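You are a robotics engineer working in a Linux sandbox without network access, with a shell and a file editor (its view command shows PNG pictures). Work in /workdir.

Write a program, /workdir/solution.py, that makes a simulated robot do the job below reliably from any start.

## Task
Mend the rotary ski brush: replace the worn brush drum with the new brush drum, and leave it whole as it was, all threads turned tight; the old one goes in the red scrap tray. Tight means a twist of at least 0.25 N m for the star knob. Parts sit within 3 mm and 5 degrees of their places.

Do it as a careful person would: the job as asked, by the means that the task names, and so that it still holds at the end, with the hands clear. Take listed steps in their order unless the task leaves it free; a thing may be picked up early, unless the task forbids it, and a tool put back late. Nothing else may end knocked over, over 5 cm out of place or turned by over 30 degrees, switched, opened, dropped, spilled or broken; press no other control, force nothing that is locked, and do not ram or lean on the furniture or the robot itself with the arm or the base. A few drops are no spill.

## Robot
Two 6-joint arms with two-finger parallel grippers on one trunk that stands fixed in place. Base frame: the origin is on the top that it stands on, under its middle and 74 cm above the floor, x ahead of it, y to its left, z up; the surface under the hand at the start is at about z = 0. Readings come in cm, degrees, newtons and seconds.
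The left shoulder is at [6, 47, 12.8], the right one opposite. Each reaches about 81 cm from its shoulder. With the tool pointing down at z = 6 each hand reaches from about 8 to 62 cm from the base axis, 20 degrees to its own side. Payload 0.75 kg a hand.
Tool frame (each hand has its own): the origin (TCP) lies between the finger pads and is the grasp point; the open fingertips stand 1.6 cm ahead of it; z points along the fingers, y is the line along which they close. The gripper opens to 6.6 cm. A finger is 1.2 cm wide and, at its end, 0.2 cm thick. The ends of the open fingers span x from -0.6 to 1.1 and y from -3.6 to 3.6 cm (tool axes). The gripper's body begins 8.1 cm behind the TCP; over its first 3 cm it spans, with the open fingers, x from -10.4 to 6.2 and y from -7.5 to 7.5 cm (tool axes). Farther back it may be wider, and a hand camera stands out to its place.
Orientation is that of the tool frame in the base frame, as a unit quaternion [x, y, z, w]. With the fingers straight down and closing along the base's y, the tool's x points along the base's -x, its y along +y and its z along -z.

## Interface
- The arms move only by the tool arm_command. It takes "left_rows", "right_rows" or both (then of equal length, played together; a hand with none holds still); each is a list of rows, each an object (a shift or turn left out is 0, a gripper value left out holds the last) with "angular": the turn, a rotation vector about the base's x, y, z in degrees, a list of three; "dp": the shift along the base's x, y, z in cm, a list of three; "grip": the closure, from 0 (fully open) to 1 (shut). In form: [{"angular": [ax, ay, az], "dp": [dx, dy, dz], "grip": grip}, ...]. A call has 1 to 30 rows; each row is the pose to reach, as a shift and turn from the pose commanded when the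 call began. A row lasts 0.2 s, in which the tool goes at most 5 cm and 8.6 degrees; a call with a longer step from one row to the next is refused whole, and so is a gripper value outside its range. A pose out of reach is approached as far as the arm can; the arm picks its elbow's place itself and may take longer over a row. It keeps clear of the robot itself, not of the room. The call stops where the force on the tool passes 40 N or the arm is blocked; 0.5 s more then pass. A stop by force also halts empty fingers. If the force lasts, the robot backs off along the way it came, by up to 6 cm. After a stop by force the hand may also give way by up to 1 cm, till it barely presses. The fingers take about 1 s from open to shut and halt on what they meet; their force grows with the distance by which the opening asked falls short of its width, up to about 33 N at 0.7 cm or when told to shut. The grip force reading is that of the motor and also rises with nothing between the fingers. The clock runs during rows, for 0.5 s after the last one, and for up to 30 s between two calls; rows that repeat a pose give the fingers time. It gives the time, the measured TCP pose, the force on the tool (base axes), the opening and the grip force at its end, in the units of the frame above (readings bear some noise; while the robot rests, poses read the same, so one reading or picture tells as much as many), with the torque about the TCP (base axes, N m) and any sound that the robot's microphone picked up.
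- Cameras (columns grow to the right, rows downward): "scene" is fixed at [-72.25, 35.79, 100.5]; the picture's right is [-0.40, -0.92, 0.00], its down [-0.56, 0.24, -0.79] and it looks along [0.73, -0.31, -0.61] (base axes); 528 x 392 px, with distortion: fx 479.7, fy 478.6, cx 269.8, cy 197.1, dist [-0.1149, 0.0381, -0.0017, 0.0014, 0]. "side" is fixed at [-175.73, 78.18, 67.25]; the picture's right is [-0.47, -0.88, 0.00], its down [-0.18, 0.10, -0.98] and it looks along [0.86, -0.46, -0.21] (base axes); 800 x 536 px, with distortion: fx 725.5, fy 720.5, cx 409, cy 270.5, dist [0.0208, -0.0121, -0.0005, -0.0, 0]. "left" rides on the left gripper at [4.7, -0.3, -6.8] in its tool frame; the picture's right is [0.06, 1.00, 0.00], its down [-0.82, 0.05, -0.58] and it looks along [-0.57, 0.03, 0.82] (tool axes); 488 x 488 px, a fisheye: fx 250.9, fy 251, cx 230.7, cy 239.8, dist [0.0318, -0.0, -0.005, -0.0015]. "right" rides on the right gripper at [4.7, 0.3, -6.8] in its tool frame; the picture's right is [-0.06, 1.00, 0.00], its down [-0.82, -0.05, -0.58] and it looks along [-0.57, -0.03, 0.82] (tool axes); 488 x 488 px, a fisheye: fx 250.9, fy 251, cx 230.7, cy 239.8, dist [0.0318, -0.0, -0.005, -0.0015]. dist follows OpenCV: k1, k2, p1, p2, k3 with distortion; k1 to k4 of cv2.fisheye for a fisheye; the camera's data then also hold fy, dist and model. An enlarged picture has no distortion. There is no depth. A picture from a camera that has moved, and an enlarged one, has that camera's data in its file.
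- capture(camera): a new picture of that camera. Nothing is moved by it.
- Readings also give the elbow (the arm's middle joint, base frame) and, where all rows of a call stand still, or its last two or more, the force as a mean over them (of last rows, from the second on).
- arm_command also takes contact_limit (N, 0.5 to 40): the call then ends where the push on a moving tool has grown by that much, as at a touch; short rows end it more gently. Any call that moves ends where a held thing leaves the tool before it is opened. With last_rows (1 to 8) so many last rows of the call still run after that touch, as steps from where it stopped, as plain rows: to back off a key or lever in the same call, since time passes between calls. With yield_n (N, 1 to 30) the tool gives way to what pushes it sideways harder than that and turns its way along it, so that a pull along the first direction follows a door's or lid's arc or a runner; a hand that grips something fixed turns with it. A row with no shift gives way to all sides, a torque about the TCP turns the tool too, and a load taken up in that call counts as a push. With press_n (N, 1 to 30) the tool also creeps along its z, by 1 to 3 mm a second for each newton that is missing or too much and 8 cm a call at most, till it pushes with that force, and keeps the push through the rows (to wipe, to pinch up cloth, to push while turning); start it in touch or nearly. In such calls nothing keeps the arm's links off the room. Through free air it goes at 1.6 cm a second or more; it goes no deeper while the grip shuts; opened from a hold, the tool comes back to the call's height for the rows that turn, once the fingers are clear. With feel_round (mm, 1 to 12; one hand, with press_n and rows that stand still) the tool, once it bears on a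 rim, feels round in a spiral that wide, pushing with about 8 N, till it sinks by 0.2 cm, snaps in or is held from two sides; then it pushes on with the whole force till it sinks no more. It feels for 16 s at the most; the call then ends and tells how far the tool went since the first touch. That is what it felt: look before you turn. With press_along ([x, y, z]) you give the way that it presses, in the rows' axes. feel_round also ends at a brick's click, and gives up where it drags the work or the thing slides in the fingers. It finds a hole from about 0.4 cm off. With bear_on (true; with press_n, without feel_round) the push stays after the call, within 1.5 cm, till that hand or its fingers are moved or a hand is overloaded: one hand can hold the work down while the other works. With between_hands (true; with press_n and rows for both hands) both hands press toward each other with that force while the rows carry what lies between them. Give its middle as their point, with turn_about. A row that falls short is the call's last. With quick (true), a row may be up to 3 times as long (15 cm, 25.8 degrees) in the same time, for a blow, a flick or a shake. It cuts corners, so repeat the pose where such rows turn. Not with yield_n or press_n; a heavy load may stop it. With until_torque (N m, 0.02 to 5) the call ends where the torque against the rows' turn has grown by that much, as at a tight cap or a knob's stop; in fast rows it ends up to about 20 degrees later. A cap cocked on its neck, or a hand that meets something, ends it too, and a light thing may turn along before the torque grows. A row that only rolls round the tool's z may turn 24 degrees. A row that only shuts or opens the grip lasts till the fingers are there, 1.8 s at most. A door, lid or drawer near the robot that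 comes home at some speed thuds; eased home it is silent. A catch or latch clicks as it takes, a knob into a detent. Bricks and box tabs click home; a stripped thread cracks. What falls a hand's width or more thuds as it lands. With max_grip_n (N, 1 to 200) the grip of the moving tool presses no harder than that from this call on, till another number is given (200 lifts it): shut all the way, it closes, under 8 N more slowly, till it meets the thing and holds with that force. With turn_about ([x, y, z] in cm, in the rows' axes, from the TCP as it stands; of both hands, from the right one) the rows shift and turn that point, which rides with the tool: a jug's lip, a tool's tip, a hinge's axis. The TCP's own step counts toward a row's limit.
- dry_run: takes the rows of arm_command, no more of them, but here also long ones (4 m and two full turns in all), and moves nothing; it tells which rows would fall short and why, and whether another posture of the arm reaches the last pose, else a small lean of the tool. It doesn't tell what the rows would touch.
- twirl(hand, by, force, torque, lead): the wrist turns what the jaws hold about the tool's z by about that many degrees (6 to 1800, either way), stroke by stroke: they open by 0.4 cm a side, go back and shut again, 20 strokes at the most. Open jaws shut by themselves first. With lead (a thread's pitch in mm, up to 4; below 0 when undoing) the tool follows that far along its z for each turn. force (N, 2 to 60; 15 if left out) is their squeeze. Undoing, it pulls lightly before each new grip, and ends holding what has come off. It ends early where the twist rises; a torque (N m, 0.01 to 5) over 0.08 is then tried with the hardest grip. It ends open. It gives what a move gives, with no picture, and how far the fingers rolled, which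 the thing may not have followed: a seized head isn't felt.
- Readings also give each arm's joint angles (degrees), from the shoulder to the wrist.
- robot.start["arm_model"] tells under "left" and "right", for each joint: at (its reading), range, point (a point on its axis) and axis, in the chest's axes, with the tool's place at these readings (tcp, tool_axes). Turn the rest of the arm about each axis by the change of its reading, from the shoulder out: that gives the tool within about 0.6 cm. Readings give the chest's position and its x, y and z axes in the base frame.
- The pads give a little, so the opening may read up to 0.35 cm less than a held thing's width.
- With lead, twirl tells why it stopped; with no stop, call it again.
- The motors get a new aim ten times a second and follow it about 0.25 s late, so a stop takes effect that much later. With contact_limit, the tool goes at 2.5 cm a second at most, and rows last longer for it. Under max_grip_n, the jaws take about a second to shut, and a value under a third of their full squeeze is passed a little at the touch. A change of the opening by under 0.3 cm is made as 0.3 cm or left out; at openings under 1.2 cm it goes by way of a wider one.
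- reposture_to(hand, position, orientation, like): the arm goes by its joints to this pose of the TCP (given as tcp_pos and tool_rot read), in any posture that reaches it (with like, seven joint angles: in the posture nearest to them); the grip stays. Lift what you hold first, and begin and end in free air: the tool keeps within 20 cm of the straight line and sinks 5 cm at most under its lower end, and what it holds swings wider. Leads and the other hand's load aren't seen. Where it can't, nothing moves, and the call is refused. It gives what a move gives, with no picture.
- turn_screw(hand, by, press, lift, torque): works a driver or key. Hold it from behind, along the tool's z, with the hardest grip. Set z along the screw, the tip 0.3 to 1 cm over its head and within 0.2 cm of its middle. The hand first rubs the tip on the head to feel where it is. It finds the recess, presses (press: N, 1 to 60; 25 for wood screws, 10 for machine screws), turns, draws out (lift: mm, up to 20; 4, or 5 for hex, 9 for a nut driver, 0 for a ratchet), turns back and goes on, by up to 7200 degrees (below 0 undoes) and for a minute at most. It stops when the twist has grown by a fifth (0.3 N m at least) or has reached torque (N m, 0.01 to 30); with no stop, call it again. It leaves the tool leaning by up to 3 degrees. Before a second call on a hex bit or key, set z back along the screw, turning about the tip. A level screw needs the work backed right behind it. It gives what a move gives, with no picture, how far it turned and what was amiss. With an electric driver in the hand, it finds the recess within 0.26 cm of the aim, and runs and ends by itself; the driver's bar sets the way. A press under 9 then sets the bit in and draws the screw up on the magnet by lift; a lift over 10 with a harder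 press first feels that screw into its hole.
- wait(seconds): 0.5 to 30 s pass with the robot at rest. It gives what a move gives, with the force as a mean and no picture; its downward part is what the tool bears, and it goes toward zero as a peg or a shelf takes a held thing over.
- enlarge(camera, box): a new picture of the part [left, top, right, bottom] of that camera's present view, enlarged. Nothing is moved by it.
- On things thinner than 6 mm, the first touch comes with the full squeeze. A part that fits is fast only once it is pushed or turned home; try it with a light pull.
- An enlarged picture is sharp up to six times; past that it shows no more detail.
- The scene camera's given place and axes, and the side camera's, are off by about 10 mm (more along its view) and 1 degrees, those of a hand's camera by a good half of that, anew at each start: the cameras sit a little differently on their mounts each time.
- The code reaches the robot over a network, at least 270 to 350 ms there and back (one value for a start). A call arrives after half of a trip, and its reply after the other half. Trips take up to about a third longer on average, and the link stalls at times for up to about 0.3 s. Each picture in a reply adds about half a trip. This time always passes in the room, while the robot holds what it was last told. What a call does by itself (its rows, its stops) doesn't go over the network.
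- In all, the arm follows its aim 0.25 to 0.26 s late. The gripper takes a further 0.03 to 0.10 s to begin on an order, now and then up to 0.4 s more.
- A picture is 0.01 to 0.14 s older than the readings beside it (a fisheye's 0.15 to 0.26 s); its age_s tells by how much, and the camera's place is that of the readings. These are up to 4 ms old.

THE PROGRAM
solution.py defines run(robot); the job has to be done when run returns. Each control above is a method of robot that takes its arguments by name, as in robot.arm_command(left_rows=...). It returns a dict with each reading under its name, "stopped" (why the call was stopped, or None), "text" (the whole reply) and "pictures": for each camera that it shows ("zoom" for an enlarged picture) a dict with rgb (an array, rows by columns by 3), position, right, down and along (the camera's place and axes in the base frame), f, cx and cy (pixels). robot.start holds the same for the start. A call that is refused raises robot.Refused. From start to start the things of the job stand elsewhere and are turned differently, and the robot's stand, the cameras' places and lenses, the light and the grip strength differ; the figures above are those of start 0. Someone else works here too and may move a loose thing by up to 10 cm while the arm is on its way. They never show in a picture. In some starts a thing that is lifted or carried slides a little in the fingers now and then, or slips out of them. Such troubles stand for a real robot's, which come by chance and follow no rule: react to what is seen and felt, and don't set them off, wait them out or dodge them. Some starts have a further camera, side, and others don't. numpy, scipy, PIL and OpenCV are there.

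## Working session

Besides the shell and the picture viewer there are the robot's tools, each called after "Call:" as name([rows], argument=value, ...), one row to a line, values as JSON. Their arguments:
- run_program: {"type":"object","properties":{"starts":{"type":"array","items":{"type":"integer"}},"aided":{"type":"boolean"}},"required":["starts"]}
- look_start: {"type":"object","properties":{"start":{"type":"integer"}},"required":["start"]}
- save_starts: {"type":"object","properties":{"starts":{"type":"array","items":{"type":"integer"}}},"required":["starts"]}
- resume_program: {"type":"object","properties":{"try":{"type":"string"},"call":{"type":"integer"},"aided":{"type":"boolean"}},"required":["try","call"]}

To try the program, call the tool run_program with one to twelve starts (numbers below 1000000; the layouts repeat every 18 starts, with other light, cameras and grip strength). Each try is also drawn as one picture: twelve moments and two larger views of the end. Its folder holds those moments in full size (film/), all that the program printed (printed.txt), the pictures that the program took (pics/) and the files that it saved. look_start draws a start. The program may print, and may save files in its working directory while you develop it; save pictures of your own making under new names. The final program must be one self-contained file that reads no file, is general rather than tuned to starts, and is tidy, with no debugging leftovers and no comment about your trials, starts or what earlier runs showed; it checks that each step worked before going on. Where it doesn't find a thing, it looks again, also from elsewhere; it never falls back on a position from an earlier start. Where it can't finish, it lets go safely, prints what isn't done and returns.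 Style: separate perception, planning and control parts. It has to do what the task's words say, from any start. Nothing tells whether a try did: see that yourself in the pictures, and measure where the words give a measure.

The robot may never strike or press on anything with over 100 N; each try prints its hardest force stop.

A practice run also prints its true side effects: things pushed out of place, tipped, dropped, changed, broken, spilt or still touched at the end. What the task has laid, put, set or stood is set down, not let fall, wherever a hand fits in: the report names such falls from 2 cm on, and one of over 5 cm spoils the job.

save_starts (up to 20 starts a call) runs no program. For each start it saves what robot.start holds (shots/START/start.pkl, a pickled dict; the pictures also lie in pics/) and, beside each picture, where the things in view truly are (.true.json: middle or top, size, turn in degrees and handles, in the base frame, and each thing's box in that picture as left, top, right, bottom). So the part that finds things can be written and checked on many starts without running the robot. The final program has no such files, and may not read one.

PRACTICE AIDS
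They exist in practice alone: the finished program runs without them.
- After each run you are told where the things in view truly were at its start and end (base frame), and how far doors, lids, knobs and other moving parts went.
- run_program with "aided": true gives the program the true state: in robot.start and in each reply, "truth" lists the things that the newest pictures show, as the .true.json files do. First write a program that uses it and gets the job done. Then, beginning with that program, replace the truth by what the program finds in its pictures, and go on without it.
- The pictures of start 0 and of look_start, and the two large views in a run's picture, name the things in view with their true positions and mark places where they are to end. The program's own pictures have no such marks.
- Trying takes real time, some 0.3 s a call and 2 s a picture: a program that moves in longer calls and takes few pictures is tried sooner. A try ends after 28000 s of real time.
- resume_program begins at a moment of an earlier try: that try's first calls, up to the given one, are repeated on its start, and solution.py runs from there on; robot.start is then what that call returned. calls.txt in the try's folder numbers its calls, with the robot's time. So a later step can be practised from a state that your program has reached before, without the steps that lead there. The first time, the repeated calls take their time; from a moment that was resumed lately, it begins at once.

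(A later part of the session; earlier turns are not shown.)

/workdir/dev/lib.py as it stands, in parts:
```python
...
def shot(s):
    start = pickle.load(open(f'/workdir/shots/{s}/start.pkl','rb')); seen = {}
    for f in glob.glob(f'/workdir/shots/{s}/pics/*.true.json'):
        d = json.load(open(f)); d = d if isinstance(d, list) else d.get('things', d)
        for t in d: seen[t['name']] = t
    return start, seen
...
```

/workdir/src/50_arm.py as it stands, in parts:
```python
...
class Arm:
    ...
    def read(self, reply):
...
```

```bash
cd /workdir && cat src/30_shapes.py src/35_finding.py
```

```text
# =============================================================================
# Perception: the shapes of the fingers and of the parts
# =============================================================================

FINGER_EDGES = (                                     # in tool axes, y counted from the fingertip
    ((0.739, 0.007, 1.6), (-0.255, -0.013, 1.6), 6),
    ((-0.255, -0.013, 1.6), (-2.076, 0.509, -3.42), 16),
    ((0.742, 0.173, 1.6), (1.604, 2.069, -2.62), 14),
    ((0.739, 0.007, 1.6), (1.861, 0.604, -4.02), 10),
    ((0.037, 0.201, -0.32), (-1.224, 0.553, -3.92), 6),
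    ((0.142, 0.209, -0.32), (1.081, 0.616, -4.62), 6),
)


def finger_outline(opening):
    edges = [polyline([a, b], count) for a, b, count in FINGER_EDGES]
    finger = sum(edges[1:], edges[0]).at(pose([0, opening / 2, 0]))
    return finger + finger.at(np.diag([1, -1, 1, 1]))


def star_outline(height, contrast):
    lobe = ((0, 2.037), (9.2, 1.908), (18.25, 1.625), (30, 1.454), (41.75, 1.625), (50.8, 1.908))
    corners = [radius * heading(60 * k + angle) + height * UP for k in range(6) for angle, radius in lobe]
    return polyline(corners, 2, contrast, closed=True)


def guard_outline(height):
    return (circle(3.9, height, 50, ORANGE, (-5, 185))
            + polyline([(-3.86, -0.675, height), (-2.2, -0.995, height)], 6, ORANGE)
            + polyline([(2.2, -0.995, height), (3.86, -0.675, height)], 6, ORANGE))


def hexagon(radius, height, contrast):
    return polyline([radius * heading(60 * k) + height * UP for k in range(6)], 4, contrast, closed=True)


@dataclass(frozen=True, eq=False)
class Thing:
    """What is known of a thing beforehand. Its origin is the middle of its foot."""
    name: str
    outline: Outline        # its edges as seen from above
    face: float             # the height of most of those
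    period: float           # the turn after which it looks the same; 0 for a round thing
    size: tuple             # half length, half width, rounding, height


@dataclass(frozen=True, eq=False)
class Part(Thing):
    """A thing that sits on the stand's shaft."""
    seat: float             # the height of its foot there
    bore: float             # how far over its foot its bore begins
    grasp: float            # how far over its foot the TCP holds it
    setback: float          # how far the TCP then stands back from its axis
    width: float            # what the jaws then read


ROBOT_BLOCKS = [(upright((0, 0, 0)), (0, 0, 5.5, 60)),              # the trunk
                (upright((6, -47, 0)), (0, 0, 10, 3)), (upright((6, -47, 0)), (0, 0, 6, 20))]   # the arm's foot
SHAFT_TIP = 13.2
PLATE = rectangle(14, 11, 1.26, 20, TEAL)
WHOLE_BRUSH = PLATE + guard_outline(11.28)

STAND = Thing("stand", WHOLE_BRUSH, 1.26, 360, (7, 5.5, 0, 1.3))
TRAY = Thing("scrap tray", rectangle(14, 12, 3, 16, RED), 3, 180, (7, 6, 0, 3))
KNOB = Part("star knob", star_outline(2.22, DARK), 2.22, 60, (0, 0, 2.1, 2.3),
            seat=12.4, bore=0, grasp=1.7, setback=0, width=3.55)
GUARD = Part("dust guard", guard_outline(8.08) + circle(0.445, 9.2, 16), 8.08, 360, (0, 0, 3.9, 9.2),
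             seat=3.2, bore=7.8, grasp=9.6, setback=0.85, width=2.18)
DISC = Part("clamp disc", circle(2.18, 1.19, 60, LIGHT) + circle(0.47, 1.2, 20, DARK), 1.2, 0, (0, 0, 2.2, 1.2),
            seat=9.8, bore=0, grasp=1.55, setback=0.6, width=4.28)
WORN_DRUM = Part("worn drum", circle(1.87, 7, 48) + hexagon(0.62, 7, DARK), 7, 60, (0, 0, 2.7, 7),
                 seat=2.8, bore=0, grasp=5.5, setback=0, width=5.22)
NEW_DRUM = Part("new drum", circle(1.87, 7, 48, BLUE) + hexagon(0.62, 7, DARK), 7, 60, (0, 0, 2.7, 7),
                seat=2.8, bore=0, grasp=5.5, setback=0, width=5.18)


# =============================================================================
# Perception: finding things, and the bare top between them
# =============================================================================

MAP_CORNER = np.array([-15.0, -90.0])
MAP_SIZE = (95, 120)            # cells of 1 cm
CLUTTER_HEIGHT = 28.0           # what is neither bare top nor a known thing is taken to be this tall
FINGER_CORNERS = ((0.74, 0, 1.6), (-0.26, 0, 1.6), (-3.0, 0.7, -6.0), (-3.0, 4, -6.0), (1.9, 2.1, -2.6), (2.6, 3.5, -5.5))


def finger_pixels(view):
    """The pixels that the fingers cover."""
    mask = np.zeros(view.rgb.shape[:2], np.uint8)
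    corners = np.array(FINGER_CORNERS) + (0, view.opening / 2, 0)
    edges = np.concatenate([np.linspace(a, b, 8) for a, b in itertools.combinations(corners, 2)])
    for side in (1, -1):
        pixels = view.project(apply(view.tool, edges * (1, side, 1)))
        cv2.fillConvexPoly(mask, cv2.convexHull(pixels.astype(np.int32)), 1)
    return cv2.dilate(mask, np.ones((13, 13), np.uint8)) > 0


def bare_pixels(view):
    """The pixels that show the bare top: the largest region without edges."""
    tone = cv2.GaussianBlur(view.tone, (0, 0), 1.0)
    slope = np.hypot(*(cv2.Sobel(tone, cv2.CV_32F, k, 1 - k) / 8 for k in (0, 1))).max(2)
    smooth = (slope < max(0.02, 4.5 * np.percentile(slope[view.rgb.max(2) > 25], 25))) & ~finger_pixels(view) & (view.rgb.max(2) > 12)
    smooth = cv2.morphologyEx(smooth.astype(np.uint8), cv2.MORPH_OPEN, np.ones((5, 5), np.uint8))
    _, labels, stats, _ = cv2.connectedComponentsWithStats(smooth, connectivity=4)
    return labels == 1 + stats[1:, cv2.CC_STAT_AREA].argmax()


def likely_pixels(view, thing):
    """The pixels where the middle of the thing may be: off the bare top, and by its hue if it has one."""
    bare, contrast = bare_pixels(view), thing.outline.contrast[0]
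    likely = ~bare & ~finger_pixels(view)
    if is_hue(contrast):
        hue = view.tone @ np.float32(contrast)
        likely &= distance_transform_edt(hue > np.median(hue[bare]) - 0.3) < 4 * max(thing.size[:3])
    return likely


def block_distance(points, place, size):
    """How far points are from an upright block with rounded corners."""
    local = apply(inverse(place), points)
    beyond = np.abs(local[..., :2]) - size[:2]
    aside = np.linalg.norm(np.maximum(beyond, 0), axis=-1) + np.minimum(beyond.max(-1), 0) - size[2]
    return column_distance(aside, local[..., 2] - size[3])


def column_distance(aside, above):
    return np.hypot(np.maximum(aside, 0), np.maximum(above, 0)) + np.minimum(np.maximum(aside, above), 0)


def signed_distance(mask):
    return distance_transform_edt(~mask) - distance_transform_edt(mask)


class Table:
    """Where the known things stand, and a map of what else takes up room."""

    def __init__(self):
        self.places = {}
        self.cells = np.dstack([np.moveaxis(np.indices(MAP_SIZE), 0, -1) + MAP_CORNER, np.zeros(MAP_SIZE)])
        self.bare = np.zeros(MAP_SIZE, bool)
        self.clutter = np.zeros(MAP_SIZE)

    def map_bare(self, views):
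        self.bare[:] = False
        for view in views:
            self.bare |= view.within(bare_pixels(view), self.cells)

    def map_clutter(self):
        blocks = ROBOT_BLOCKS + [(place, thing.size) for thing, place in self.places.items()]
        known = np.any([block_distance(self.cells + 0.5 * UP, *block) < 3.5 for block in blocks], 0)
        cores = signed_distance(~self.bare & ~known) < -3.5
        self.clutter = signed_distance(cores) - 3.0

    def clutter_distance(self, points):
        aside = map_coordinates(self.clutter, np.moveaxis(points[..., :2] - MAP_CORNER, -1, 0), order=1, mode="nearest")
        return column_distance(aside, points[..., 2] - CLUTTER_HEIGHT)

    def spots(self, view, thing, step):
        """Points on the top, this far apart, where the picture allows that the thing stands."""
        points = grid((50, step), (60, step), (0, 1)) + np.r_[MAP_CORNER + np.array(MAP_SIZE) / 2, 0]
        near_bare = map_coordinates(signed_distance(self.bare), (points[:, :2] - MAP_CORNER).T, order=1, cval=99)
        likely = view.within(likely_pixels(view, thing), points + thing.face * UP)
        return points[likely & (near_bare < 1.5 + max(thing.size[:3]))]


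def yaws_of(thing, step):
    return np.arange(0, thing.period, step) if thing.period else (0,)


def find_thing(thing, views, table):
    """The thing's pose, as the wide pictures agree on it, or None."""
    step = np.clip(max(thing.size[:3]) / 4.5, 0.5, 1.0)
    near = grid((1.5, 0.25), (1.5, 0.25), (0, 1))
    sightings = []
    for first in views:
        spots = table.spots(first, thing, step)
        if not len(spots):
            continue
        guess, _ = search_pose(first, thing.outline, np.eye(4), spots, yaws_of(thing, 10), blur=3 * step, count=28)
        checks = [search_pose(view, thing.outline, guess, near, (-5, 0, 5), blur=1.2) for view in views]
        best = int(np.argmax([score for _, score in checks]))
        sightings.append((sum(max(score, 0) ** 3 for _, score in checks), *checks[best], views[best]))
        if DEBUG: print('     ', thing.name, len(spots), guess[:2,3], round(yaw_of(guess)), [round(c[1],2) for c in checks])
    if not sightings:
        return None
    _, guess, score, view = max(sightings, key=lambda sighting: sighting[0])
    place, share = fit_pose(view, thing.outline, guess, (1, 1, 0.01, 0.01, 0.01, 10), (4, 3, 2))
    if DEBUG: print('   ', score, share)
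    return place if score > 0.5 else None
```

```bash
cd /workdir && cat src/50_arm.py src/55_calib.py src/60_planning.py
```

```text
# =============================================================================
# Control: the arm and its camera
# =============================================================================

FULL_OPENING = 6.6
JOINT_SLACK = np.array([0.25, 0.4, 0.5, 0.18, 0.12, 0.22])    # how far friction makes a joint trail its aim
USUAL_SAG = np.array([0, -0.5, -0.5, 0, 0.05, 0])             # how far weight does


class Arm:
    """The right arm. All poses that it takes and gives are true ones, as far as it is calibrated."""

    def __init__(self, robot):
        self.robot = robot
        self.chain = Kinematics(robot.start)
        self.joint_offsets = np.zeros(6)
        self.flange = np.eye(4)
        self.read(robot.start)
        self.shoulder = self.chain.points[0]
        self.sag = USUAL_SAG.copy()
        self.aim = self.joints + self.sag
        self.lessons = np.ones(6)
        self.stated_mount = inverse(self.chain.forward(self.joints)) @ View(robot.start["pictures"]["right"]).stated
        self.mount = self.stated_mount

    def read(self, reply):
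        self.reply = reply
        self.opening = reply["right_grip_width"]
        self.force = np.array(reply["right_wrist_force"])
        self.torque = np.array(reply["right_wrist_torque"])
        coarse = np.array(reply["right_joint angles"])[self.chain.live]
        tool, jacobian = self.chain.jacobian(coarse)
        self.joints = coarse + np.linalg.pinv(jacobian[:3]) @ (reply["right_tcp_pos"] - tool[:3, 3])

    def pose_at(self, joints):
        return self.chain.forward(joints + self.joint_offsets) @ self.flange

    @property
    def pose(self):
        return self.pose_at(self.joints)

    def joints_for(self, target, near):
        joints = self.chain.solve(target @ inverse(self.flange), near + self.joint_offsets)
        return None if joints is None else joints - self.joint_offsets

    def joint_path(self, poses):
        path = [self.joints]
        for target in poses:
            path.append(self.joints_for(target, path[-1]))

    def play(self, aims, opening=None, **options):
        """Takes the joints' aims through the given ones. Tells whether nothing stopped it."""
        last = self.chain.forward(self.aim)
        steps = [] if opening is None else [last]
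        for aim in aims:
            steps += line(last, self.chain.forward(aim), 4.8, 8.4)
            last = steps[-1]
        origin = self.chain.forward(self.aim)
        for first in range(0, len(steps), 30):
            ways = [gap(step, origin) for step in steps[first:first + 30]]
            rows = [{"dp": way[:3].tolist(), "angular": way[3:].tolist()} for way in ways]
            if opening is not None:
                rows[0]["grip"] = float(np.clip(1 - opening / FULL_OPENING, 0, 1))
            self.read(self.robot.arm_command(right_rows=rows, **options))
            if self.reply["stopped"] or "out of reach" in self.reply["text"]:
                self.aim = self.joints + self.sag
                self.lessons[:] = 0
                return False
            origin = steps[first:first + 30][-1]
        self.aim = np.array(aims[-1]) if len(aims) else self.aim
        return True

    def follow(self, poses, opening=None, free=True, **options):
        """Goes through poses, aiming each joint ahead by as much as it trails.
        From a move through free air it learns how far the joints sag."""
        path = self.joint_path(poses)
        lead = np.clip(self.aim - self.joints - self.sag, -JOINT_SLACK, JOINT_SLACK)
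        aims = []
        for before, after in zip(path, path[1:]):
            share = np.clip(np.abs(after - before) / 0.2, 0, 1)
            lead = lead + share * (np.sign(after - before) * JOINT_SLACK - lead)
            aims.append(after + self.sag + lead)
        if not self.play(aims, opening, **options):
            return False
        if free:
            telling = np.abs(path[-1] - path[max(-3, -len(path))]) > 0.4
            self.lessons += telling
            self.sag += telling * (path[-1] - self.joints) / np.clip(self.lessons, 1, 4)
        return True

    def go(self, target, opening=None, free=True, **options):
        return self.follow(line(self.pose, target), opening, free, **options)

    def posture(self, target):
        joints = self.chain.posture(target @ inverse(self.flange))
        return None if joints is None else joints - self.joint_offsets

    def sweep(self, origin, target):
        """Poses on the way from origin (left out) to target on which all joints turn evenly."""
        first, last = self.posture(origin), self.posture(target)
        way = [self.pose_at(joints) for joints in np.linspace(first, last, 11)]
        steps = np.array([gap(b, a) for a, b in zip(way, way[1:])]).reshape(-1, 2, 3)
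        count = int(np.ceil(10 * (np.linalg.norm(steps, axis=2) / (4, 7)).max() + 1e-6))
        return [self.pose_at(joints) for joints in np.linspace(first, last, count + 1)[1:]]

    def grip(self, opening, force=None):
        options = {} if force is None else {"max_grip_n": force}
        self.play([], opening, **options)

    def view(self, picture):
        view = View(picture)
        view.joints = self.chain.solve(view.stated @ inverse(self.stated_mount), self.joints)
        view.opening = self.opening
        view.tool = self.pose_at(view.joints)
        view.camera = view.tool @ self.mount
        return view

    def look(self):
        return self.view(self.robot.capture(camera="right")["pictures"]["right"])

    def look_at(self, point, radius):
        """An enlarged picture of the hand's camera that takes in a ball of this radius about point."""
        lens = View(self.robot.start["pictures"]["right"], self.pose @ self.mount)
        size = np.array(lens.rgb.shape[1::-1])
        angle = np.arctan(radius / np.linalg.norm(point - lens.camera[:3, 3]))
        half = np.clip(lens.picture["f"] * angle, size.min() / 12, size.min() / 2)
        centre = np.clip(lens.project(point), half, size - half)
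        box = [int(round(v)) for v in (*(centre - half), *(centre + half))]
        return self.view(self.robot.enlarge(camera="right", box=box)["pictures"]["zoom"])


def calibrate_mount(arm, view):
    """Finds the camera's true seat on the hand from the fingers in its picture."""
    fingers = finger_outline(arm.opening)
    view.camera = arm.stated_mount
    shifts = grid((1.2, 0.1), (1.2, 0.1), (2.1, 0.15)) @ arm.stated_mount[:3, :3].T
    guess, _ = search_pose(view, fingers, np.eye(4), shifts, blur=1.2)
    found, share = fit_pose(view, fingers, guess, (1, 1, 1, 0.2, 0.2, 0.2), (4, 3, 2))
    arm.mount = inverse(found) @ arm.stated_mount
    return share


def calibrate_joints(arm, sightings, pivot):
    """Finds the joints' offsets from sightings (joint readings, pose in the camera's axes) of the stand."""
    first = arm.pose_at(sightings[0][0]) @ arm.mount @ sightings[0][1]

    def unpack(values):
        arm.joint_offsets = np.r_[0, values[:5]]
        arm.flange = nudge(values[5:11])
        return upright(np.r_[first[:2, 3], 0] + values[11:14], yaw_of(first) + values[14])

    def misses(values):
        stand = unpack(values) @ pose(pivot)
        errors = [gap(arm.pose_at(joints) @ arm.mount @ seen @ pose(pivot), stand) for joints, seen in sightings]
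        return np.r_[(np.array(errors) / ([0.05] * 3 + [0.2] * 3)).ravel(),
                     values[:5] / 2.0, values[5:8] / 0.05, values[8:11] / 0.5, values[13] / 0.15]

    result = least_squares(misses, np.zeros(15), loss="soft_l1", f_scale=2.0, diff_step=None, x_scale=1.0)
    return unpack(result.x), result.fun[:6 * len(sightings)].reshape(-1, 6) * ([0.05] * 3 + [0.2] * 3)


# =============================================================================
# Planning: where the hand has room
# =============================================================================

LEAN = 42                       # puts the camera over the part and keeps the shoulder off the trunk
SHOULDER_LIMIT = 76.0           # past this turn of the first joint the arm meets the trunk
AMPLE = 4.0                     # more room than this is no better
HAND_BALLS = np.array([         # x, y, z in tool axes, and radius
    (0.2, 3.4, 0.9, 0.7), (0.2, -3.4, 0.9, 0.7), (0.0, 3.9, -1.5, 1.4), (0.0, -3.9, -1.5, 1.4),
    (0.0, 4.2, -4.7, 2.2), (0.0, -4.2, -4.7, 2.2), (0.0, 5.0, -9.8, 2.8), (0.0, -5.0, -9.8, 2.8),
    (-9.3, 1.0, -10.6, 1.5), (-9.3, -1.0, -10.6, 1.5), (-7.5, 0.0, -13.0, 3.2), (-5.0, 0.0, -10.5, 2.4),
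    (5.0, 0.0, -9.0, 3.2), (0.0, 0.0, -11.0, 3.5), (0.0, 0.0, -16.0, 4.5), (0.0, 0.0, -21.0, 5.5),
])


def hand_pose(position, azimuth):
    return pose(position, leaning(azimuth, LEAN))


def azimuth_of(tool):
    """The direction in which the wrist lies, seen from the TCP."""
    return np.degrees(np.arctan2(-tool[0, 1], tool[1, 1]))


def grasp_pose(part, place, azimuth):
    return hand_pose(place[:3, 3] + part.grasp * UP + part.setback * heading(azimuth), azimuth)


def at_height(transform, height):
    return moved(transform, (height - transform[2, 3]) * UP)


class Planner:
    """Chooses poses and ways for the hand among the things on the table."""

    def __init__(self, arm, table):
        self.arm = arm
        self.table = table

    def distance(self, points, ignore=()):
        """How far points are from all that stands on the table."""
        blocks = ROBOT_BLOCKS + [(place, thing.size) for thing, place in self.table.places.items() if thing not in ignore]
        if STAND in self.table.places and STAND not in ignore:
            blocks.append((self.table.places[STAND], (0, 0, 0.8, SHAFT_TIP)))
        return np.min([self.table.clutter_distance(points)] + [block_distance(points, *block) for block in blocks], 0)

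    def clearance(self, tool, ignore=(), load=None):
        """The least gap between the hand, with what it carries, and anything else."""
        centres, radii = apply(tool, HAND_BALLS[:, :3]), HAND_BALLS[:, 3]
        if load is not None:
            part, hold = load
            rim = [part.size[2] * heading(azimuth) for azimuth in range(0, 360, 45)]
            centres, radii = np.r_[centres, apply(tool @ hold, rim)], np.r_[radii, np.zeros(len(rim))]
        return float((self.distance(centres, ignore) - radii).min())

    def freedom(self, tool):
        """How many degrees the joints stay from their limits in this pose."""
        joints = self.arm.posture(tool)
        if joints is None:
            return -np.inf
        low, high = self.arm.chain.range.T
        return min((joints - low).min(), (high - joints).min(), SHOULDER_LIMIT - abs(joints[0]))

    def comfort(self, tool, ignore=()):
        """Positive where the hand can work in this pose and come down to it; the more the better."""
        freedom = min(self.freedom(tool), self.freedom(moved(tool, 12 * UP)))
        if freedom < 1:
            return -np.inf
        return min(self.clearance(tool, ignore), AMPLE) + 0.2 * min(freedom, 12)

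    def azimuths(self, place, yaw=0.0, step=10):
        """The directions to consider for the wrist: on the arm's outer side, at whole steps from yaw."""
        outward = yaw_toward(place[:3, 3] - self.arm.shoulder)
        return [outward + turn for turn in wrap(np.arange(0, 360, step) + yaw - outward) if -175 < turn < -30]

    def route(self, target, ignore=(), load=None):
        """The lowest clear way to target: up, across and down."""
        start = self.arm.pose
        best, best_room = None, -np.inf
        for height in np.arange(min(start[2, 3], target[2, 3]), 42, 2.0):
            ends = [at_height(end, max(height, end[2, 3])) for end in (start, target)]
            if min(map(self.freedom, ends)) < 0:
                continue
            across = self.arm.sweep(*ends)
            room = min(self.clearance(tool, ignore, load) for tool in across)
            if room > best_room + 0.3:
                best, best_room = line(start, ends[0]) + across + line(ends[1], target), room
            if room >= min(2.5, *(self.clearance(at_height(end, 42), ignore, load) for end in ends)):
                break
        return best
```

```bash
cd /workdir && cat dev/dbg.py dev/lib.py dev/build.sh dev/e20.py
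```

```text
import pickle, os
np.set_printoptions(precision=2, suppress=True, linewidth=170)
class Spy:
    def __init__(s, robot): s.r = robot; s.start = robot.start; s.Refused = robot.Refused; s.truth = robot.start.get('truth') or []; s.log = []; s.n = 0
    def __getattr__(s, name):
        def call(**kw):
            r = getattr(s.r, name)(**kw); s.n += 1
            if r.get('truth'): s.truth = r['truth'] + [dict(t, stale=True) for t in s.truth if t['name'] not in [u['name'] for u in r['truth']]]
            s.log.append((name, kw, {k: v for k, v in r.items() if k != 'pictures'}))
            if 't' in r:
                extra = [x for x in r['text'].split('\n') if not x.startswith(('left_', 'right_', 'chest', 't:', 'right joints'))]
                if extra: print('   >>', s.n, str(extra)[:260])
            return r
        return call
    def thing(s, name):
        for t in s.truth:
            if t['name'] == name: return t
        return dict(name=name, centre=[0,0,0], yaw=0, tilt=0, foot_top_z=[0,0], stale=True)
    def show(s, *names):
        print('      ', ' | '.join(f"{n}: {t['centre']} y{t['yaw']} t{t['tilt']}" for n in names for t in [s.thing(n)] if t))
def overlay(view, outline, name, scale=1.5):
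    im = cv2.resize(np.clip(255*(view.rgb[:,:,::-1]/255.)**0.7,0,255).astype(np.uint8), None, fx=scale, fy=scale, interpolation=cv2.INTER_CUBIC)
    if outline is not None:
        for u in (view.project(outline.points)+0.5)*scale-0.5:
            if np.abs(u).max() < 1e4: cv2.circle(im, (int(u[0]*16), int(u[1]*16)), 14, (0,255,0), -1, cv2.LINE_AA, 4)
    if name: cv2.imwrite(name, im)
    return im
def save_state(arm, name, **kw):
    d = dict((k, v) for k, v in vars(arm).items() if k not in ('robot', 'chain', 'reply'))
    pickle.dump((d, arm.robot.start, kw, arm.robot.n), open(name, 'wb')); print('saved', name, 'at call', arm.robot.n)
def load_state(robot, name):
    d, start, kw, n = pickle.load(open(name, 'rb')); arm = Arm.__new__(Arm); arm.__dict__.update(d); arm.robot = robot; arm.chain = Kinematics(start)
    if 'right_tcp_pos' in robot.start: arm.read(robot.start)
    robot.start = start; robot.n = n
    return arm, kw
def keep(views, tag, v):
    views.append((tag, v.picture, v.camera, v.tool))
import glob, json, pickle, sys, os
for _f in sorted(glob.glob('/workdir/src/*.py')): exec(compile(open(_f).read(), _f, 'exec'))
exec(open('/workdir/dev/dbg.py').read())
def shot(s):
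    start = pickle.load(open(f'/workdir/shots/{s}/start.pkl','rb')); seen = {}
    for f in glob.glob(f'/workdir/shots/{s}/pics/*.true.json'):
        d = json.load(open(f)); d = d if isinstance(d, list) else d.get('things', d)
        for t in d: seen[t['name']] = t
    return start, seen
class Stub: pass
def load_run(path, s):
    views, log, truth0, cal = pickle.load(open(path + '/views.pkl', 'rb')); r = Stub(); r.start = shot(s % 18)[0]; arm = Arm(r)
    arm.joint_offsets, arm.flange, arm.mount = cal['off'], cal['flange'], cal['mount']; out = []
    for tag, pic, joints, truth in views:
        v = View(pic); v.joints = joints; v.tool = arm.pose_at(joints); v.camera = v.tool @ arm.mount; v.tag = tag; v.opening = 6.6; v.truth = {t['name']: t for t in truth}; out.append(v)
    return arm, out, log
#!/bin/bash
cd /workdir; cat src/*.py dev/dbg.py $1 > solution.py; python3 -m py_compile solution.py
class TruthTable:
    def __init__(s): s.places = {}; s.leaf = None
    def clutter_distance(s, p): return block_distance(p, s.leaf, (21, 9.7, 0, 26.5)) if s.leaf is not None else np.full(p.shape[:-1], 99.)
def run(robot):
    robot = Spy(robot); arm = Arm(robot); views = []
    try: main(robot, arm, views)
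    finally: pickle.dump((views, robot.log, robot.start.get('truth'), dict(off=arm.joint_offsets, flange=arm.flange, mount=arm.mount)), open('views.pkl', 'wb'))
def main(robot, arm, views):
    def keep(tag, v): views.append((tag, v.picture, v.joints, list(robot.truth)))
    calibrate_mount(arm, View(robot.start['pictures']['right']))
    keep('start', arm.view(robot.start['pictures']['right']))
    for p, az in (((38,-40,32), -90), ((33,-22,32), -70), ((15,-22,30), -30)):
        arm.follow(arm.sweep(arm.pose, pose(p, leaning(az, 35))))
        keep(str(p), arm.look())
    P = lambda n: upright(np.r_[robot.thing(n)['centre'][:2], 0], robot.thing(n)['yaw'])
    S = P('star knob')[:3,3]; stand = upright(S, -45); piv = np.array([0, 0, 14.]); sights = []
    for dx, dy, z, az, tl in ((0,0,24,-14,38), (5,-3,21,-70,35), (0,0,18,-45,42), (6,-2,19,-14,20), (0,0,19,-14,55), (0,0,18,15,42), (0,0,18,-14,38)):
        arm.go(pose(S+[dx,dy,z], leaning(az, tl)))
        v = arm.look_at(S+[0,0,11], 7.5); keep('calib', v)
        g, sc = search_pose(v, WHOLE_BRUSH, stand, grid((3,.2),(3,.2),(0,1)), blur=4)
        T, q = fit_pose(v, WHOLE_BRUSH, g, (2,2,2,5,5,5), (20,12,8,5,3,2), piv)
        if q > 0.6: sights.append((v.joints, inverse(v.camera) @ T))
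    stand, res = calibrate_joints(arm, sights, piv)
    print('calib', len(sights), 'stand', stand[:3,3], S, round(yaw_of(stand),1), 'off', arm.joint_offsets, 'res', np.abs(res).max(0))
    cal = lambda T: swung(T, [6,-47,0], yaw_toward(stand[:3,3]-arm.shoulder) - yaw_toward(S-arm.shoulder))
    tb = TruthTable(); pl = Planner(arm, tb); tb.leaf = cal(P('leaflet'))
    tb.places = {STAND: stand, GUARD: moved(stand, [0,0,3.2]), KNOB: moved(stand, [0,0,12.4]), TRAY: cal(P('red scrap tray'))}
    name = 'new brush drum'
    for attempt in range(3):
        D = tb.places[NEW_DRUM] = cal(P(name)); before = P(name)
        az = max(pl.azimuths(D), key=lambda a: pl.comfort(grasp_pose(NEW_DRUM, D, a), [NEW_DRUM]) - 0.001*abs(a+14))
        G = grasp_pose(NEW_DRUM, D, az)
        arm.follow(pl.route(moved(G, 6*UP))); keep('hover wide', arm.look())
        if np.linalg.norm(gap(P(name), before)[:2]) > 1: print('NUDGED at hover', gap(P(name), before), arm.reply['t']); continue
        v = arm.look_at(D[:3,3]+[0,0,7], 4); keep('hover', v)
        g, sc = search_pose(v, NEW_DRUM.outline, D, grid((1.5,.1),(1.5,.1),(0,1)), np.arange(0,60,6), blur=2.5)
        F, q = fit_pose(v, NEW_DRUM.outline, g, (1,1,.3,.1,.1,10), (8,5,3,2), (0,0,7)); print('drum az', round(az), round(sc,2), round(q,2), gap(F, D))
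        F = at_height(F, 0); G = grasp_pose(NEW_DRUM, F, az)
        arm.go(moved(G, 3*UP)); arm.go(G); print('at', gap(arm.pose, G)[:3], robot.thing(name)['centre'])
        if np.linalg.norm(gap(P(name), before)[:2]) > 1: print('NUDGED at grasp', gap(P(name), before)); arm.go(moved(G, 12*UP)); continue
        break
    arm.grip(0); hold = inverse(arm.pose) @ F; del tb.places[NEW_DRUM]
    def true_hold():
        t = robot.thing(name); c = apply(cal(np.eye(4)), t['centre']); return apply(inverse(arm.pose), c), t
    h0 = true_hold()[0]
    def rep(tag):
        h, t = true_hold(); print(tag, arm.reply['t'], 'w', arm.opening, 'slide', h-h0, t['tilt'], t['foot_top_z'][0])
        return arm.opening > 4.5
    top = hand_pose(stand[:3,3] + [0,0,22], -14)
    for k in range(2):
        for tag, way in (('lift', lambda: line(arm.pose, moved(G, 3*UP))), ('carry', lambda: pl.route(top, load=(NEW_DRUM, hold))), ('back', lambda: pl.route(moved(G, 3*UP), load=(NEW_DRUM, hold)))):
            ok = arm.follow(way())
            if not rep(tag) or not ok:
                robot.wait(seconds=1); keep('lost', arm.look()); robot.capture(camera='scene'); print('LOST', robot.thing(name)); return
            if tag == 'carry': keep('held', arm.look_at(arm.pose[:3,3]+[0,0,1.5], 3.2))
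        arm.go(G, free=False); arm.grip(6.6)
        if k == 0: arm.grip(0); hold = inverse(arm.pose) @ F; h0 = true_hold()[0]
    arm.go(moved(G, 6*UP))
    Y = tb.places[TRAY]; az = max(pl.azimuths(Y), key=lambda a: pl.comfort(grasp_pose(NEW_DRUM, Y, a)))
    tb.places[NEW_DRUM] = F; before = P('red scrap tray')
    arm.follow(pl.route(hand_pose(Y[:3,3]+[0,0,11], az))); keep('tray', arm.look()); print('tray moved', gap(P('red scrap tray'), before)[[0,1,5]], 'sag', arm.sag)
```

```bash
cd /workdir && cat dev/e16.py dev/e17.py dev/e18.py dev/e19.py; echo ------; cat dev/e13.py dev/e12.py
```

```text
DISC = circle(2.18, 1.19, 60, LIGHT) + circle(0.47, 1.2, 20, DARK)
GUARD = guard_outline(8.08) + circle(0.445, 9.2, 20, ANY)
KNOB = star_outline(2.22, DARK)
def run(robot):
    robot = Spy(robot); arm, kw = load_state(robot, '/workdir/runs/017_start3/state.pkl'); stand = kw['stand']
    arm.grip(0); arm.aim = arm.joints + arm.sag + [0,.3,.3,0,0,0]; arm.lessons[:] = 1; views = []
    S = apply(stand, [0,0,13.2]); y0 = yaw_of(stand); L = 42
    cal = lambda p: swung(pose(np.r_[p[:2], 0]), [6,-47,0], 1.6)[:3,3]
    def rep(tag, tgt, name):
        t = robot.thing(name); s = robot.thing('brush stand')
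        print(tag, 'err', gap(arm.pose, tgt)[:3], 'F', arm.force, 'w', arm.opening, '|', t['centre'], t['yaw'], t['tilt'], t['foot_top_z'][0], '|', s['centre'][:2], s['yaw'], s['tilt'])
    def hand(axis, z, az, back=0.0): return pose(np.r_[axis[:2], z] + back*heading(az), leaning(az, L))
    def fetch(name, outline, p, z, top, back, yaws, az_of):
        P = cal(p); arm.go(moved(arm.pose, [0,0,21-arm.pose[2,3]])); arm.swing(hand(P, 21, -90), 6.6); arm.go(hand(P, z+4, -90)); v = arm.look_at(P+[0,0,top], 5); keep(views, 'table '+name, v)
        g, sc = search_pose(v, outline, upright(P), grid((2,.1),(2,.1),(0,1)), yaws, blur=2.5)
        T, q = fit_pose(v, outline, g, (1,1,.3,.1,.1,10 if len(yaws) > 1 else .01), (8,5,3,2), (0,0,top)); print(name, sc, q, T[:3,3], yaw_of(T))
        az = az_of(yaw_of(T)); G = hand(T[:3,3], T[2,3]+z, az, back)
        arm.go(moved(G, [0,0,1.2])); arm.go(G); rep('at', G, name); arm.grip(0); rep('grip', G, name)
        held = inverse(arm.pose) @ T
        arm.go(moved(G, [0,0,22-z])); arm.swing(hand(S, 24 if 'guard' in name else 17, -14 if 'knob' not in name else y0+60, back))
        v = arm.look_at(apply(arm.pose @ held, [0,0,top]), 4.5); keep(views, 'held '+name, v)
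        T, q = fit_pose(v, outline, v.tool @ held, (.5,.5,.2,.5,.5,5 if len(yaws) > 1 else .01), (12,8,5,3,2), (0,0,top)); print('held', q, gap(T, v.tool@held), tilt_of(T))
        return inverse(v.tool) @ T, yaw_of(T)
    def to(goal, held, **kw): arm.go(goal @ inverse(held), **kw)
    def settle(goal, held):
        for i in range(4):
            to(goal, held)
            if np.linalg.norm(gap(goal, arm.pose@held)[:2]) < 0.06: break
    arm.go(moved(arm.pose, [0,0,-0.15]), free=False); arm.grip(6.6)
    held, yaw = fetch('clamp disc', DISC, (31.4,-54.9), 1.55, 1.2, 0.6, (0,), lambda y: -95)
    for off in (0.3, 0.22, 0.15):
        g = upright(S + [0, off, 0.3], yaw); settle(g, held); rep(f'over {off}', g@inverse(held), 'clamp disc')
        g = moved(g, [0,0,-0.75]); to(g, held, free=False); rep('  down', g@inverse(held), 'clamp disc')
        to(moved(g, [0,0,1]), held, free=False)
    g = upright(S + [0.3, 0, 0.2], yaw); settle(g, held)
    r = robot.arm_command(right_rows=[{}]*3, press_n=6, press_along=[0,0,-1], feel_round=5); arm.read(r); rep('felt', g@inverse(held), 'clamp disc'); print(r['t'])
    arm.aim = arm.joints + arm.sag; arm.lessons[:] = 1
    for z in (12, 11, 9.7): g = upright(np.r_[S[:2], z], yaw); to(g, held, free=False); rep(f'z {z}', g@inverse(held), 'clamp disc')
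    arm.grip(5.4)
    held, yaw = fetch('dust guard', GUARD, (50.3,-50.6), 9.6, 8.5, 0.85, np.arange(-140,-95,5), lambda y: y + (-14 - y0))
    g = upright(S + [0,0,0.4-7.8], y0); to(moved(g, [0,0,2]), held); settle(g, held); rep('over', g@inverse(held), 'dust guard'); keep(views, 'bore guard', arm.look_at(S, 1.5))
    for z in (4.8, 4, 3.1): g = upright(np.r_[S[:2], z], y0); to(g, held, free=False); rep(f'z {z}', g@inverse(held), 'dust guard')
    to(upright(np.r_[S[:2], 3.3], y0), held, free=False); arm.grip(3.2); rep('let go', g@inverse(held), 'dust guard')
    held, yaw = fetch('star knob', KNOB, (36.4,-48.3), 1.7, 2.2, 0.0, np.arange(0,60,5), lambda y: -90 + wrap(y+90, 60))
    g = upright(S + [0,0,0.4], yaw); settle(g, held); rep('over', g@inverse(held), 'star knob'); keep(views, 'bore knob', arm.look_at(S, 1.5))
    save_state(arm, 'state.pkl', stand=stand, held=held, yaw=yaw)
    pickle.dump(views, open('views.pkl', 'wb'))
KNOB = star_outline(2.22, DARK)
def run(robot):
    robot = Spy(robot); arm, kw = load_state(robot, '/workdir/runs/020_start3/state.pkl'); stand = kw['stand']; held = kw['held']; yaw = kw['yaw']
    arm.grip(0); arm.aim = arm.joints + arm.sag; arm.lessons[:] = 1
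    S = apply(stand, [0,0,13.2]); y0 = yaw_of(stand); L = 42
    def rep(tag, tgt):
        t = robot.thing('star knob'); s = robot.thing('brush stand'); g = robot.thing('dust guard')
        print(tag, 'err', gap(arm.pose, tgt)[[0,1,2,5]], 'F', arm.force, 'Tz', arm.torque[2], 'w', arm.opening, 'kz %.2f' % (arm.pose@held)[2,3], '|', t['centre'], t['yaw'], t['tilt'], t['foot_top_z'][0], '|', g['yaw'], s['centre'][:2], s['yaw'], s['tilt'])
    def to(goal, **kw): arm.go(goal @ inverse(held), **kw)
    for i in range(3):
        g = upright(S + [0,0,1.0], yaw); to(g)
        g = upright(S + [0,0,0.3], yaw); to(g); rep('over', g@inverse(held))
        if np.linalg.norm(gap(g, arm.pose@held)[:2]) < 0.06: break
    for z in (0, -0.2, -0.4):
        g = upright(S + [0,0,z], yaw); to(g, free=False); rep(f'z {z}', g@inverse(held))
    a = g @ inverse(held)
    for k in range(4):
        arm.follow([swung(a, S, -t) for t in np.arange(7.5, 60.1, 7.5)], free=False); b = swung(a, S, -60); rep(f'{k} turned', b)
        z0 = arm.pose[2,3]
        arm.go(moved(b, [0,0,z0-b[2,3]+0.3]), free=False); rep('   pull', b)
        arm.go(moved(b, [0,0,z0-b[2,3]-0.05]), free=False); rep('   back', b)
        arm.grip(5.4); rep('   open', b)
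        if k == 0: arm.look_at(S, 4)
        a0 = moved(a, [0,0,z0-a[2,3]])
        arm.follow([swung(a0, S, -t) for t in np.arange(52.5, -0.1, -7.5)]); rep('   return', a0)
        arm.grip(0); rep('   grip', a0)
        a = moved(a0, [0,0,-0.25])
    save_state(arm, 'state.pkl', stand=stand, held=held, a=a0)
def run(robot):
    robot = Spy(robot); arm, kw = load_state(robot, '/workdir/runs/021_start3/state.pkl'); stand = kw['stand']; held = kw['held']; a = kw['a']
    arm.grip(0)
    S = apply(stand, [0,0,13.2]); y0 = yaw_of(stand); L = 42
    def rep(tag, tgt):
        t = robot.thing('star knob'); s = robot.thing('brush stand'); g = robot.thing('dust guard')
        print(tag, 'err', gap(arm.pose, tgt)[[0,1,2,5]], 'F', arm.force, 'Tz', arm.torque[2], 'w', arm.opening, 't', arm.reply['t'], '|', t['yaw'], t['foot_top_z'][0], '|', g['yaw'], s['centre'][:2], s['yaw'], s['tilt'])
    a = pose(np.r_[S[:2], 13.05+1.7], leaning(y0+60, L))
    for k in range(27):
        a = moved(a, [0,0,-0.021]); b = swung(a, S, -60)
        arm.follow([swung(a, S, -t) for t in np.arange(7.5, 60.1, 7.5)], 0, free=False); rep(f'{k+5} turned', b)
        arm.follow([swung(a, S, -t) for t in np.arange(52.5, -0.1, -7.5)], 5.4); rep('   return', a)
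    save_state(arm, 'state.pkl', stand=stand, held=held, a=a)
def run(robot):
    robot = Spy(robot); arm, kw = load_state(robot, '/workdir/runs/022_start3/state.pkl'); stand = kw['stand']; held = kw['held']; a = kw['a']
    S = apply(stand, [0,0,13.2]); y0 = yaw_of(stand); L = 42
    def rep(tag, tgt):
        t = robot.thing('star knob'); s = robot.thing('brush stand'); g = robot.thing('dust guard')
        print(tag, 'err', gap(arm.pose, tgt)[[0,1,2,5]], 'F', arm.force, 'T', arm.torque, 'w', arm.opening, '|', t['yaw'], t['foot_top_z'][0], '|', g['yaw'], s['centre'][:2], s['yaw'], s['tilt'])
    for k in range(3):
        a = moved(a, [0,0,-0.021]); b = swung(a, S, -60)
        arm.follow([swung(a, S, -t) for t in np.arange(7.5, 60.1, 7.5)], 0, free=False); rep(f'{k+32} turned', b)
        arm.follow([swung(a, S, -t) for t in np.arange(52.5, -0.1, -7.5)], 5.4); rep('   return', a)
    save_state(arm, 'state.pkl', stand=stand, held=held, a=a)
    for k in range(5):
        a = moved(a, [0,0,-0.021]); arm.grip(0); done = False
        for t in np.arange(7.5, 60.1, 7.5):
            b = swung(a, S, -t); arm.follow([b], free=False); rep(f'{k+35} {t}', b)
            if arm.torque[2] > 0.9 or abs(robot.thing('brush stand')['yaw'] + 43) > 6: done = True; break
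        if done: break
        arm.follow([swung(a, S, -t) for t in np.arange(52.5, -0.1, -7.5)], 5.4); rep('   return', a)
    arm.grip(5.4); rep('open', a)
------
def run(robot):
    robot = Spy(robot); arm, kw = load_state(robot, '/workdir/runs/014_start3/state.pkl'); stand = kw['stand']
    arm.grip(0); views = []
    S = stand[:3,3].copy(); y0 = yaw_of(stand); L = 42
    def rep(tag, tgt, *names):
        print(tag, 'err', gap(arm.pose, tgt), 'F', arm.force, 'w', arm.opening, 't', arm.reply['t']); robot.show(*names)
    def hand(axis, z, az, back=0.0): return pose(np.r_[axis[:2], z] + back*heading(az), leaning(az, L))
    def park(spot, z, name, az=-90, back=0.0):
        arm.swing(hand(spot, arm.pose[2,3], az, back)); arm.go(hand(spot, z+1.0, az, back)); rep('over '+name, hand(spot, z+1, az, back), name)
        keep(views, 'held '+name, arm.look_at(arm.pose[:3,3], 4.5))
        arm.go(hand(spot, z-0.15, az, back), free=False); rep('down', hand(spot, z, az, back), name)
        arm.grip(6.6); arm.go(hand(spot, z+5, az, back)); keep(views, 'parked '+name, arm.look_at(np.r_[spot, z], 5)); rep('left', hand(spot, z, az), name)
        arm.go(hand(spot, 24, az, back)); arm.swing(hand(S, 24, -14))
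    def take(z, lift, name, back=0.0, opening=6.6):
        arm.go(hand(S, 17, -14)); keep(views, 'above '+name, arm.look_at(S+[0,0,11], 6.5))
        arm.go(hand(S, 14.5, -14)); keep(views, 'near '+name, arm.look_at(S+[0,0,11], 4.5))
        T = hand(S, z, -14, back); arm.go(T, opening); rep('at '+name, T, name, 'brush stand')
        arm.grip(0); rep('gripped', T, name, 'brush stand'); keep(views, 'gripped '+name, arm.look_at(S+[0,0,z], 4.5))
        for h in lift:
            arm.go(moved(T, [0,0,h])); rep(f'lift {h}', moved(T, [0,0,h]), name, 'brush stand')
    arm.go(hand(S, 22, y0+60))
    park((36,-48), 14.85-13.15, 'star knob')
    take(12.8, (1, 3, 11.5), 'dust guard', 0.85)
    park((47,-50), 12.8-3.2, 'dust guard', back=0.85)
    take(11.35, (1, 4, 9), 'clamp disc', 0.6)
    park((31,-55), 11.35-9.8, 'clamp disc', az=-100, back=0.6)
    save_state(arm, 'state_a.pkl', stand=stand)
    take(8.3, (1, 4, 8, 12.5), 'worn brush drum')
    keep(views, 'bare', arm.look())
    save_state(arm, 'state.pkl', stand=stand)
    pickle.dump(views, open('views.pkl', 'wb'))
def run(robot):
    robot = Spy(robot); arm = Arm(robot)
    for lean in (30, 62, 52):
        T = pose([30,-38,8], leaning(-80, lean)) if lean != 30 else pose([30,-38,4], leaning(-80, lean))
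        T = pose([26,-28,T[2,3]], leaning(-70, lean))
        arm.go(moved(T, [0,0,3])); arm.go(T); print(lean, 'above', gap(arm.pose, T))
        a0 = arm.aim.copy()
        ok = arm.follow(line(arm.pose, moved(T, [0,0,-T[2,3]]), 0.5), contact_limit=6)
        print(lean, ok, arm.pose[:3,3], arm.force, arm.torque, arm.reply['stopped'])
        if lean == 52: robot.enlarge(camera='scene', box=[200,120,420,300])
        r = robot.arm_command(right_rows=[{'dp':[0,0,2]}]); p = arm.pose[:3,3].copy(); arm.read(r); print('  after +2:', arm.pose[:3,3]-p, arm.force)
        arm.aim = arm.joints + arm.sag
        arm.go(moved(T, [0,0,3]))
```

```bash
cd /workdir && python3 - <<'E'
import sys; sys.path.insert(0,'dev')
exec(open('dev/lib.py').read())
for s in range(18):
    st, seen = shot(s)
    print(s, ' | '.join(f"{n[:9]} {np.round(seen[n]['centre'][:2],1).tolist()} y{seen[n]['yaw']:.0f}" for n in ('star knob','new brush drum','red scrap tray','leaflet') if n in seen), list(st['pictures']))
print(seen.keys()); 
for k,v in seen.items(): print(v)
E
ls runs | tail -20; cat runs/024_start18/calls.txt | head -30
```

```text
0 star knob [3.5, -16.3] y-45 | new brush [12.2, 0.0] y-148 | red scrap [31.1, -26.8] y177 ['scene', 'right', 'left', 'side']
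1 star knob [7.1, -12.7] y-45 | new brush [32.2, -25.2] y38 | red scrap [19.6, -33.8] y-115 ['scene', 'right', 'left', 'side']
2 star knob [10.6, -16.3] y-45 | new brush [49.7, -30.4] y180 | red scrap [34.3, -25.2] y67 | leaflet [56.9, -8.5] y-54 ['scene', 'right', 'left', 'side']
3 star knob [3.5, -16.3] y-45 | new brush [16.2, -36.3] y112 | red scrap [24.4, -24.6] y66 | leaflet [41.3, -4.0] y-38 ['scene', 'right', 'left', 'side']
4 star knob [3.5, -16.3] y-45 | new brush [17.5, -20.1] y9 | red scrap [52.3, -27.9] y60 | leaflet [32.8, 7.0] y-36 ['scene', 'right', 'left', 'side']
5 star knob [10.6, -16.3] y-45 | new brush [25.4, -36.1] y178 | red scrap [32.5, -18.4] y20 ['scene', 'right', 'left', 'side']
6 star knob [10.6, -16.3] y-45 | new brush [55.6, -25.6] y0 | red scrap [39.5, -21.8] y-160 ['scene', 'right', 'left', 'side']
7 star knob [10.6, -16.3] y-45 | new brush [15.4, -35.8] y41 ['scene', 'right', 'left', 'side']
8 star knob [10.6, -16.3] y-45 | new brush [15.8, -29.5] y-105 | red scrap [37.4, -26.5] y-165 ['scene', 'right', 'left', 'side']
9 star knob [10.6, -16.3] y-45 | new brush [46.7, -31.5] y107 | red scrap [33.0, -19.4] y17 ['scene', 'right', 'left', 'side']
10 star knob [10.6, -16.3] y-45 | new brush [54.5, -29.7] y87 | red scrap [29.5, -37.1] y-179 ['scene', 'right', 'left', 'side']
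11 star knob [3.5, -16.3] y-45 | new brush [40.0, -30.8] y134 | red scrap [21.9, -27.8] y92 | leaflet [50.4, -10.2] y-43 ['scene', 'right', 'left', 'side']
12 star knob [10.6, -16.3] y-45 | new brush [28.7, -13.3] y94 | red scrap [33.2, -28.0] y-155 ['scene', 'right', 'left', 'side']
13 star knob [10.6, -16.3] y-45 | new brush [48.0, -27.9] y111 | red scrap [23.4, -30.3] y-27 ['scene', 'right', 'left', 'side']
14 star knob [10.6, -16.3] y-45 | new brush [21.9, -6.1] y61 | red scrap [25.4, -32.7] y122 | leaflet [57.7, -8.8] y-47 ['scene', 'right', 'left', 'side']
15 star knob [7.1, -12.7] y-45 | new brush [33.0, -26.3] y-31 | red scrap [20.5, -33.1] y-32 | leaflet [39.1, 2.8] y-34 ['scene', 'right', 'left', 'side']
16 star knob [7.1, -12.7] y-45 | new brush [6.1, -32.8] y-57 | red scrap [26.9, -20.1] y-141 ['scene', 'right', 'left', 'side']
17 star knob [10.6, -16.3] y-45 | new brush [27.2, -15.3] y5 | red scrap [27.0, -37.8] y24 ['scene', 'right', 'left', 'side']
dict_keys(['new brush drum', 'clamp disc', 'dust guard', 'star knob', 'worn brush drum', 'scrap', 'red scrap tray'])
{'name': 'new brush drum', 'centre': [27.2, -15.3, 3.5], 'size': [5.4, 5.3, 7.0], 'yaw': 5.0, 'tilt': 0, 'foot_top_z': [0.0, 7.0]}
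{'name': 'clamp disc', 'centre': [10.6, -16.3, 10.4], 'size': [4.4, 4.4, 1.2], 'yaw': -45.0, 'tilt': 0, 'foot_top_z': [9.8, 11.0]}
{'name': 'dust guard', 'centre': [11.5, -15.4, 7.8], 'size': [7.8, 5.4, 9.2], 'yaw': -45.0, 'tilt': 0, 'foot_top_z': [3.2, 12.4]}
{'name': 'star knob', 'centre': [10.6, -16.3, 13.5], 'size': [4.2, 3.6, 2.3], 'yaw': -45.0, 'tilt': 0, 'foot_top_z': [12.4, 14.7]}
{'name': 'worn brush drum', 'centre': [10.6, -16.3, 6.3], 'size': [5.4, 5.3, 7.0], 'yaw': -45.0, 'tilt': 0, 'foot_top_z': [2.8, 9.8]}
{'name': 'scrap', 'top': [27.0, -37.8, 0.4], 'size': [13.4, 11.4], 'yaw': 24.0}
{'name': 'red scrap tray', 'centre': [27.0, -37.8, 1.5], 'size': [14.0, 12.0, 3.0], 'yaw': 24.0, 'tilt': 0, 'foot_top_z': [0.0, 3.0]}
018_start26
018_start31
018_start4
018_start7
018_start9
019_start3
020_start3
021_start3
022_start3
023_start3
024_start18
024_start20
024_start22
024_start24
024_start25
024_start30
024_start34
024_start35
025_start34
026_start34
1 5.0 s arm_command
2 5.4 s capture
3 7.5 s arm_command
4 7.8 s capture
5 10.1 s arm_command
6 10.5 s capture
7 12.8 s arm_command
8 13.1 s enlarge
9 15.9 s arm_command
10 16.3 s enlarge
11 18.2 s arm_command
12 18.6 s enlarge
13 20.9 s arm_command
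14 21.2 s enlarge
15 23.4 s arm_command
16 23.8 s enlarge
17 25.9 s arm_command
18 26.2 s enlarge
19 28.5 s arm_command
20 28.9 s enlarge
21 32.9 s arm_command
22 33.2 s capture
23 33.8 s enlarge
24 35.6 s arm_command
25 36.8 s arm_command
26 39.0 s arm_command
27 40.3 s arm_command
28 44.2 s arm_command
29 44.6 s enlarge
30 48.9 s arm_command
```

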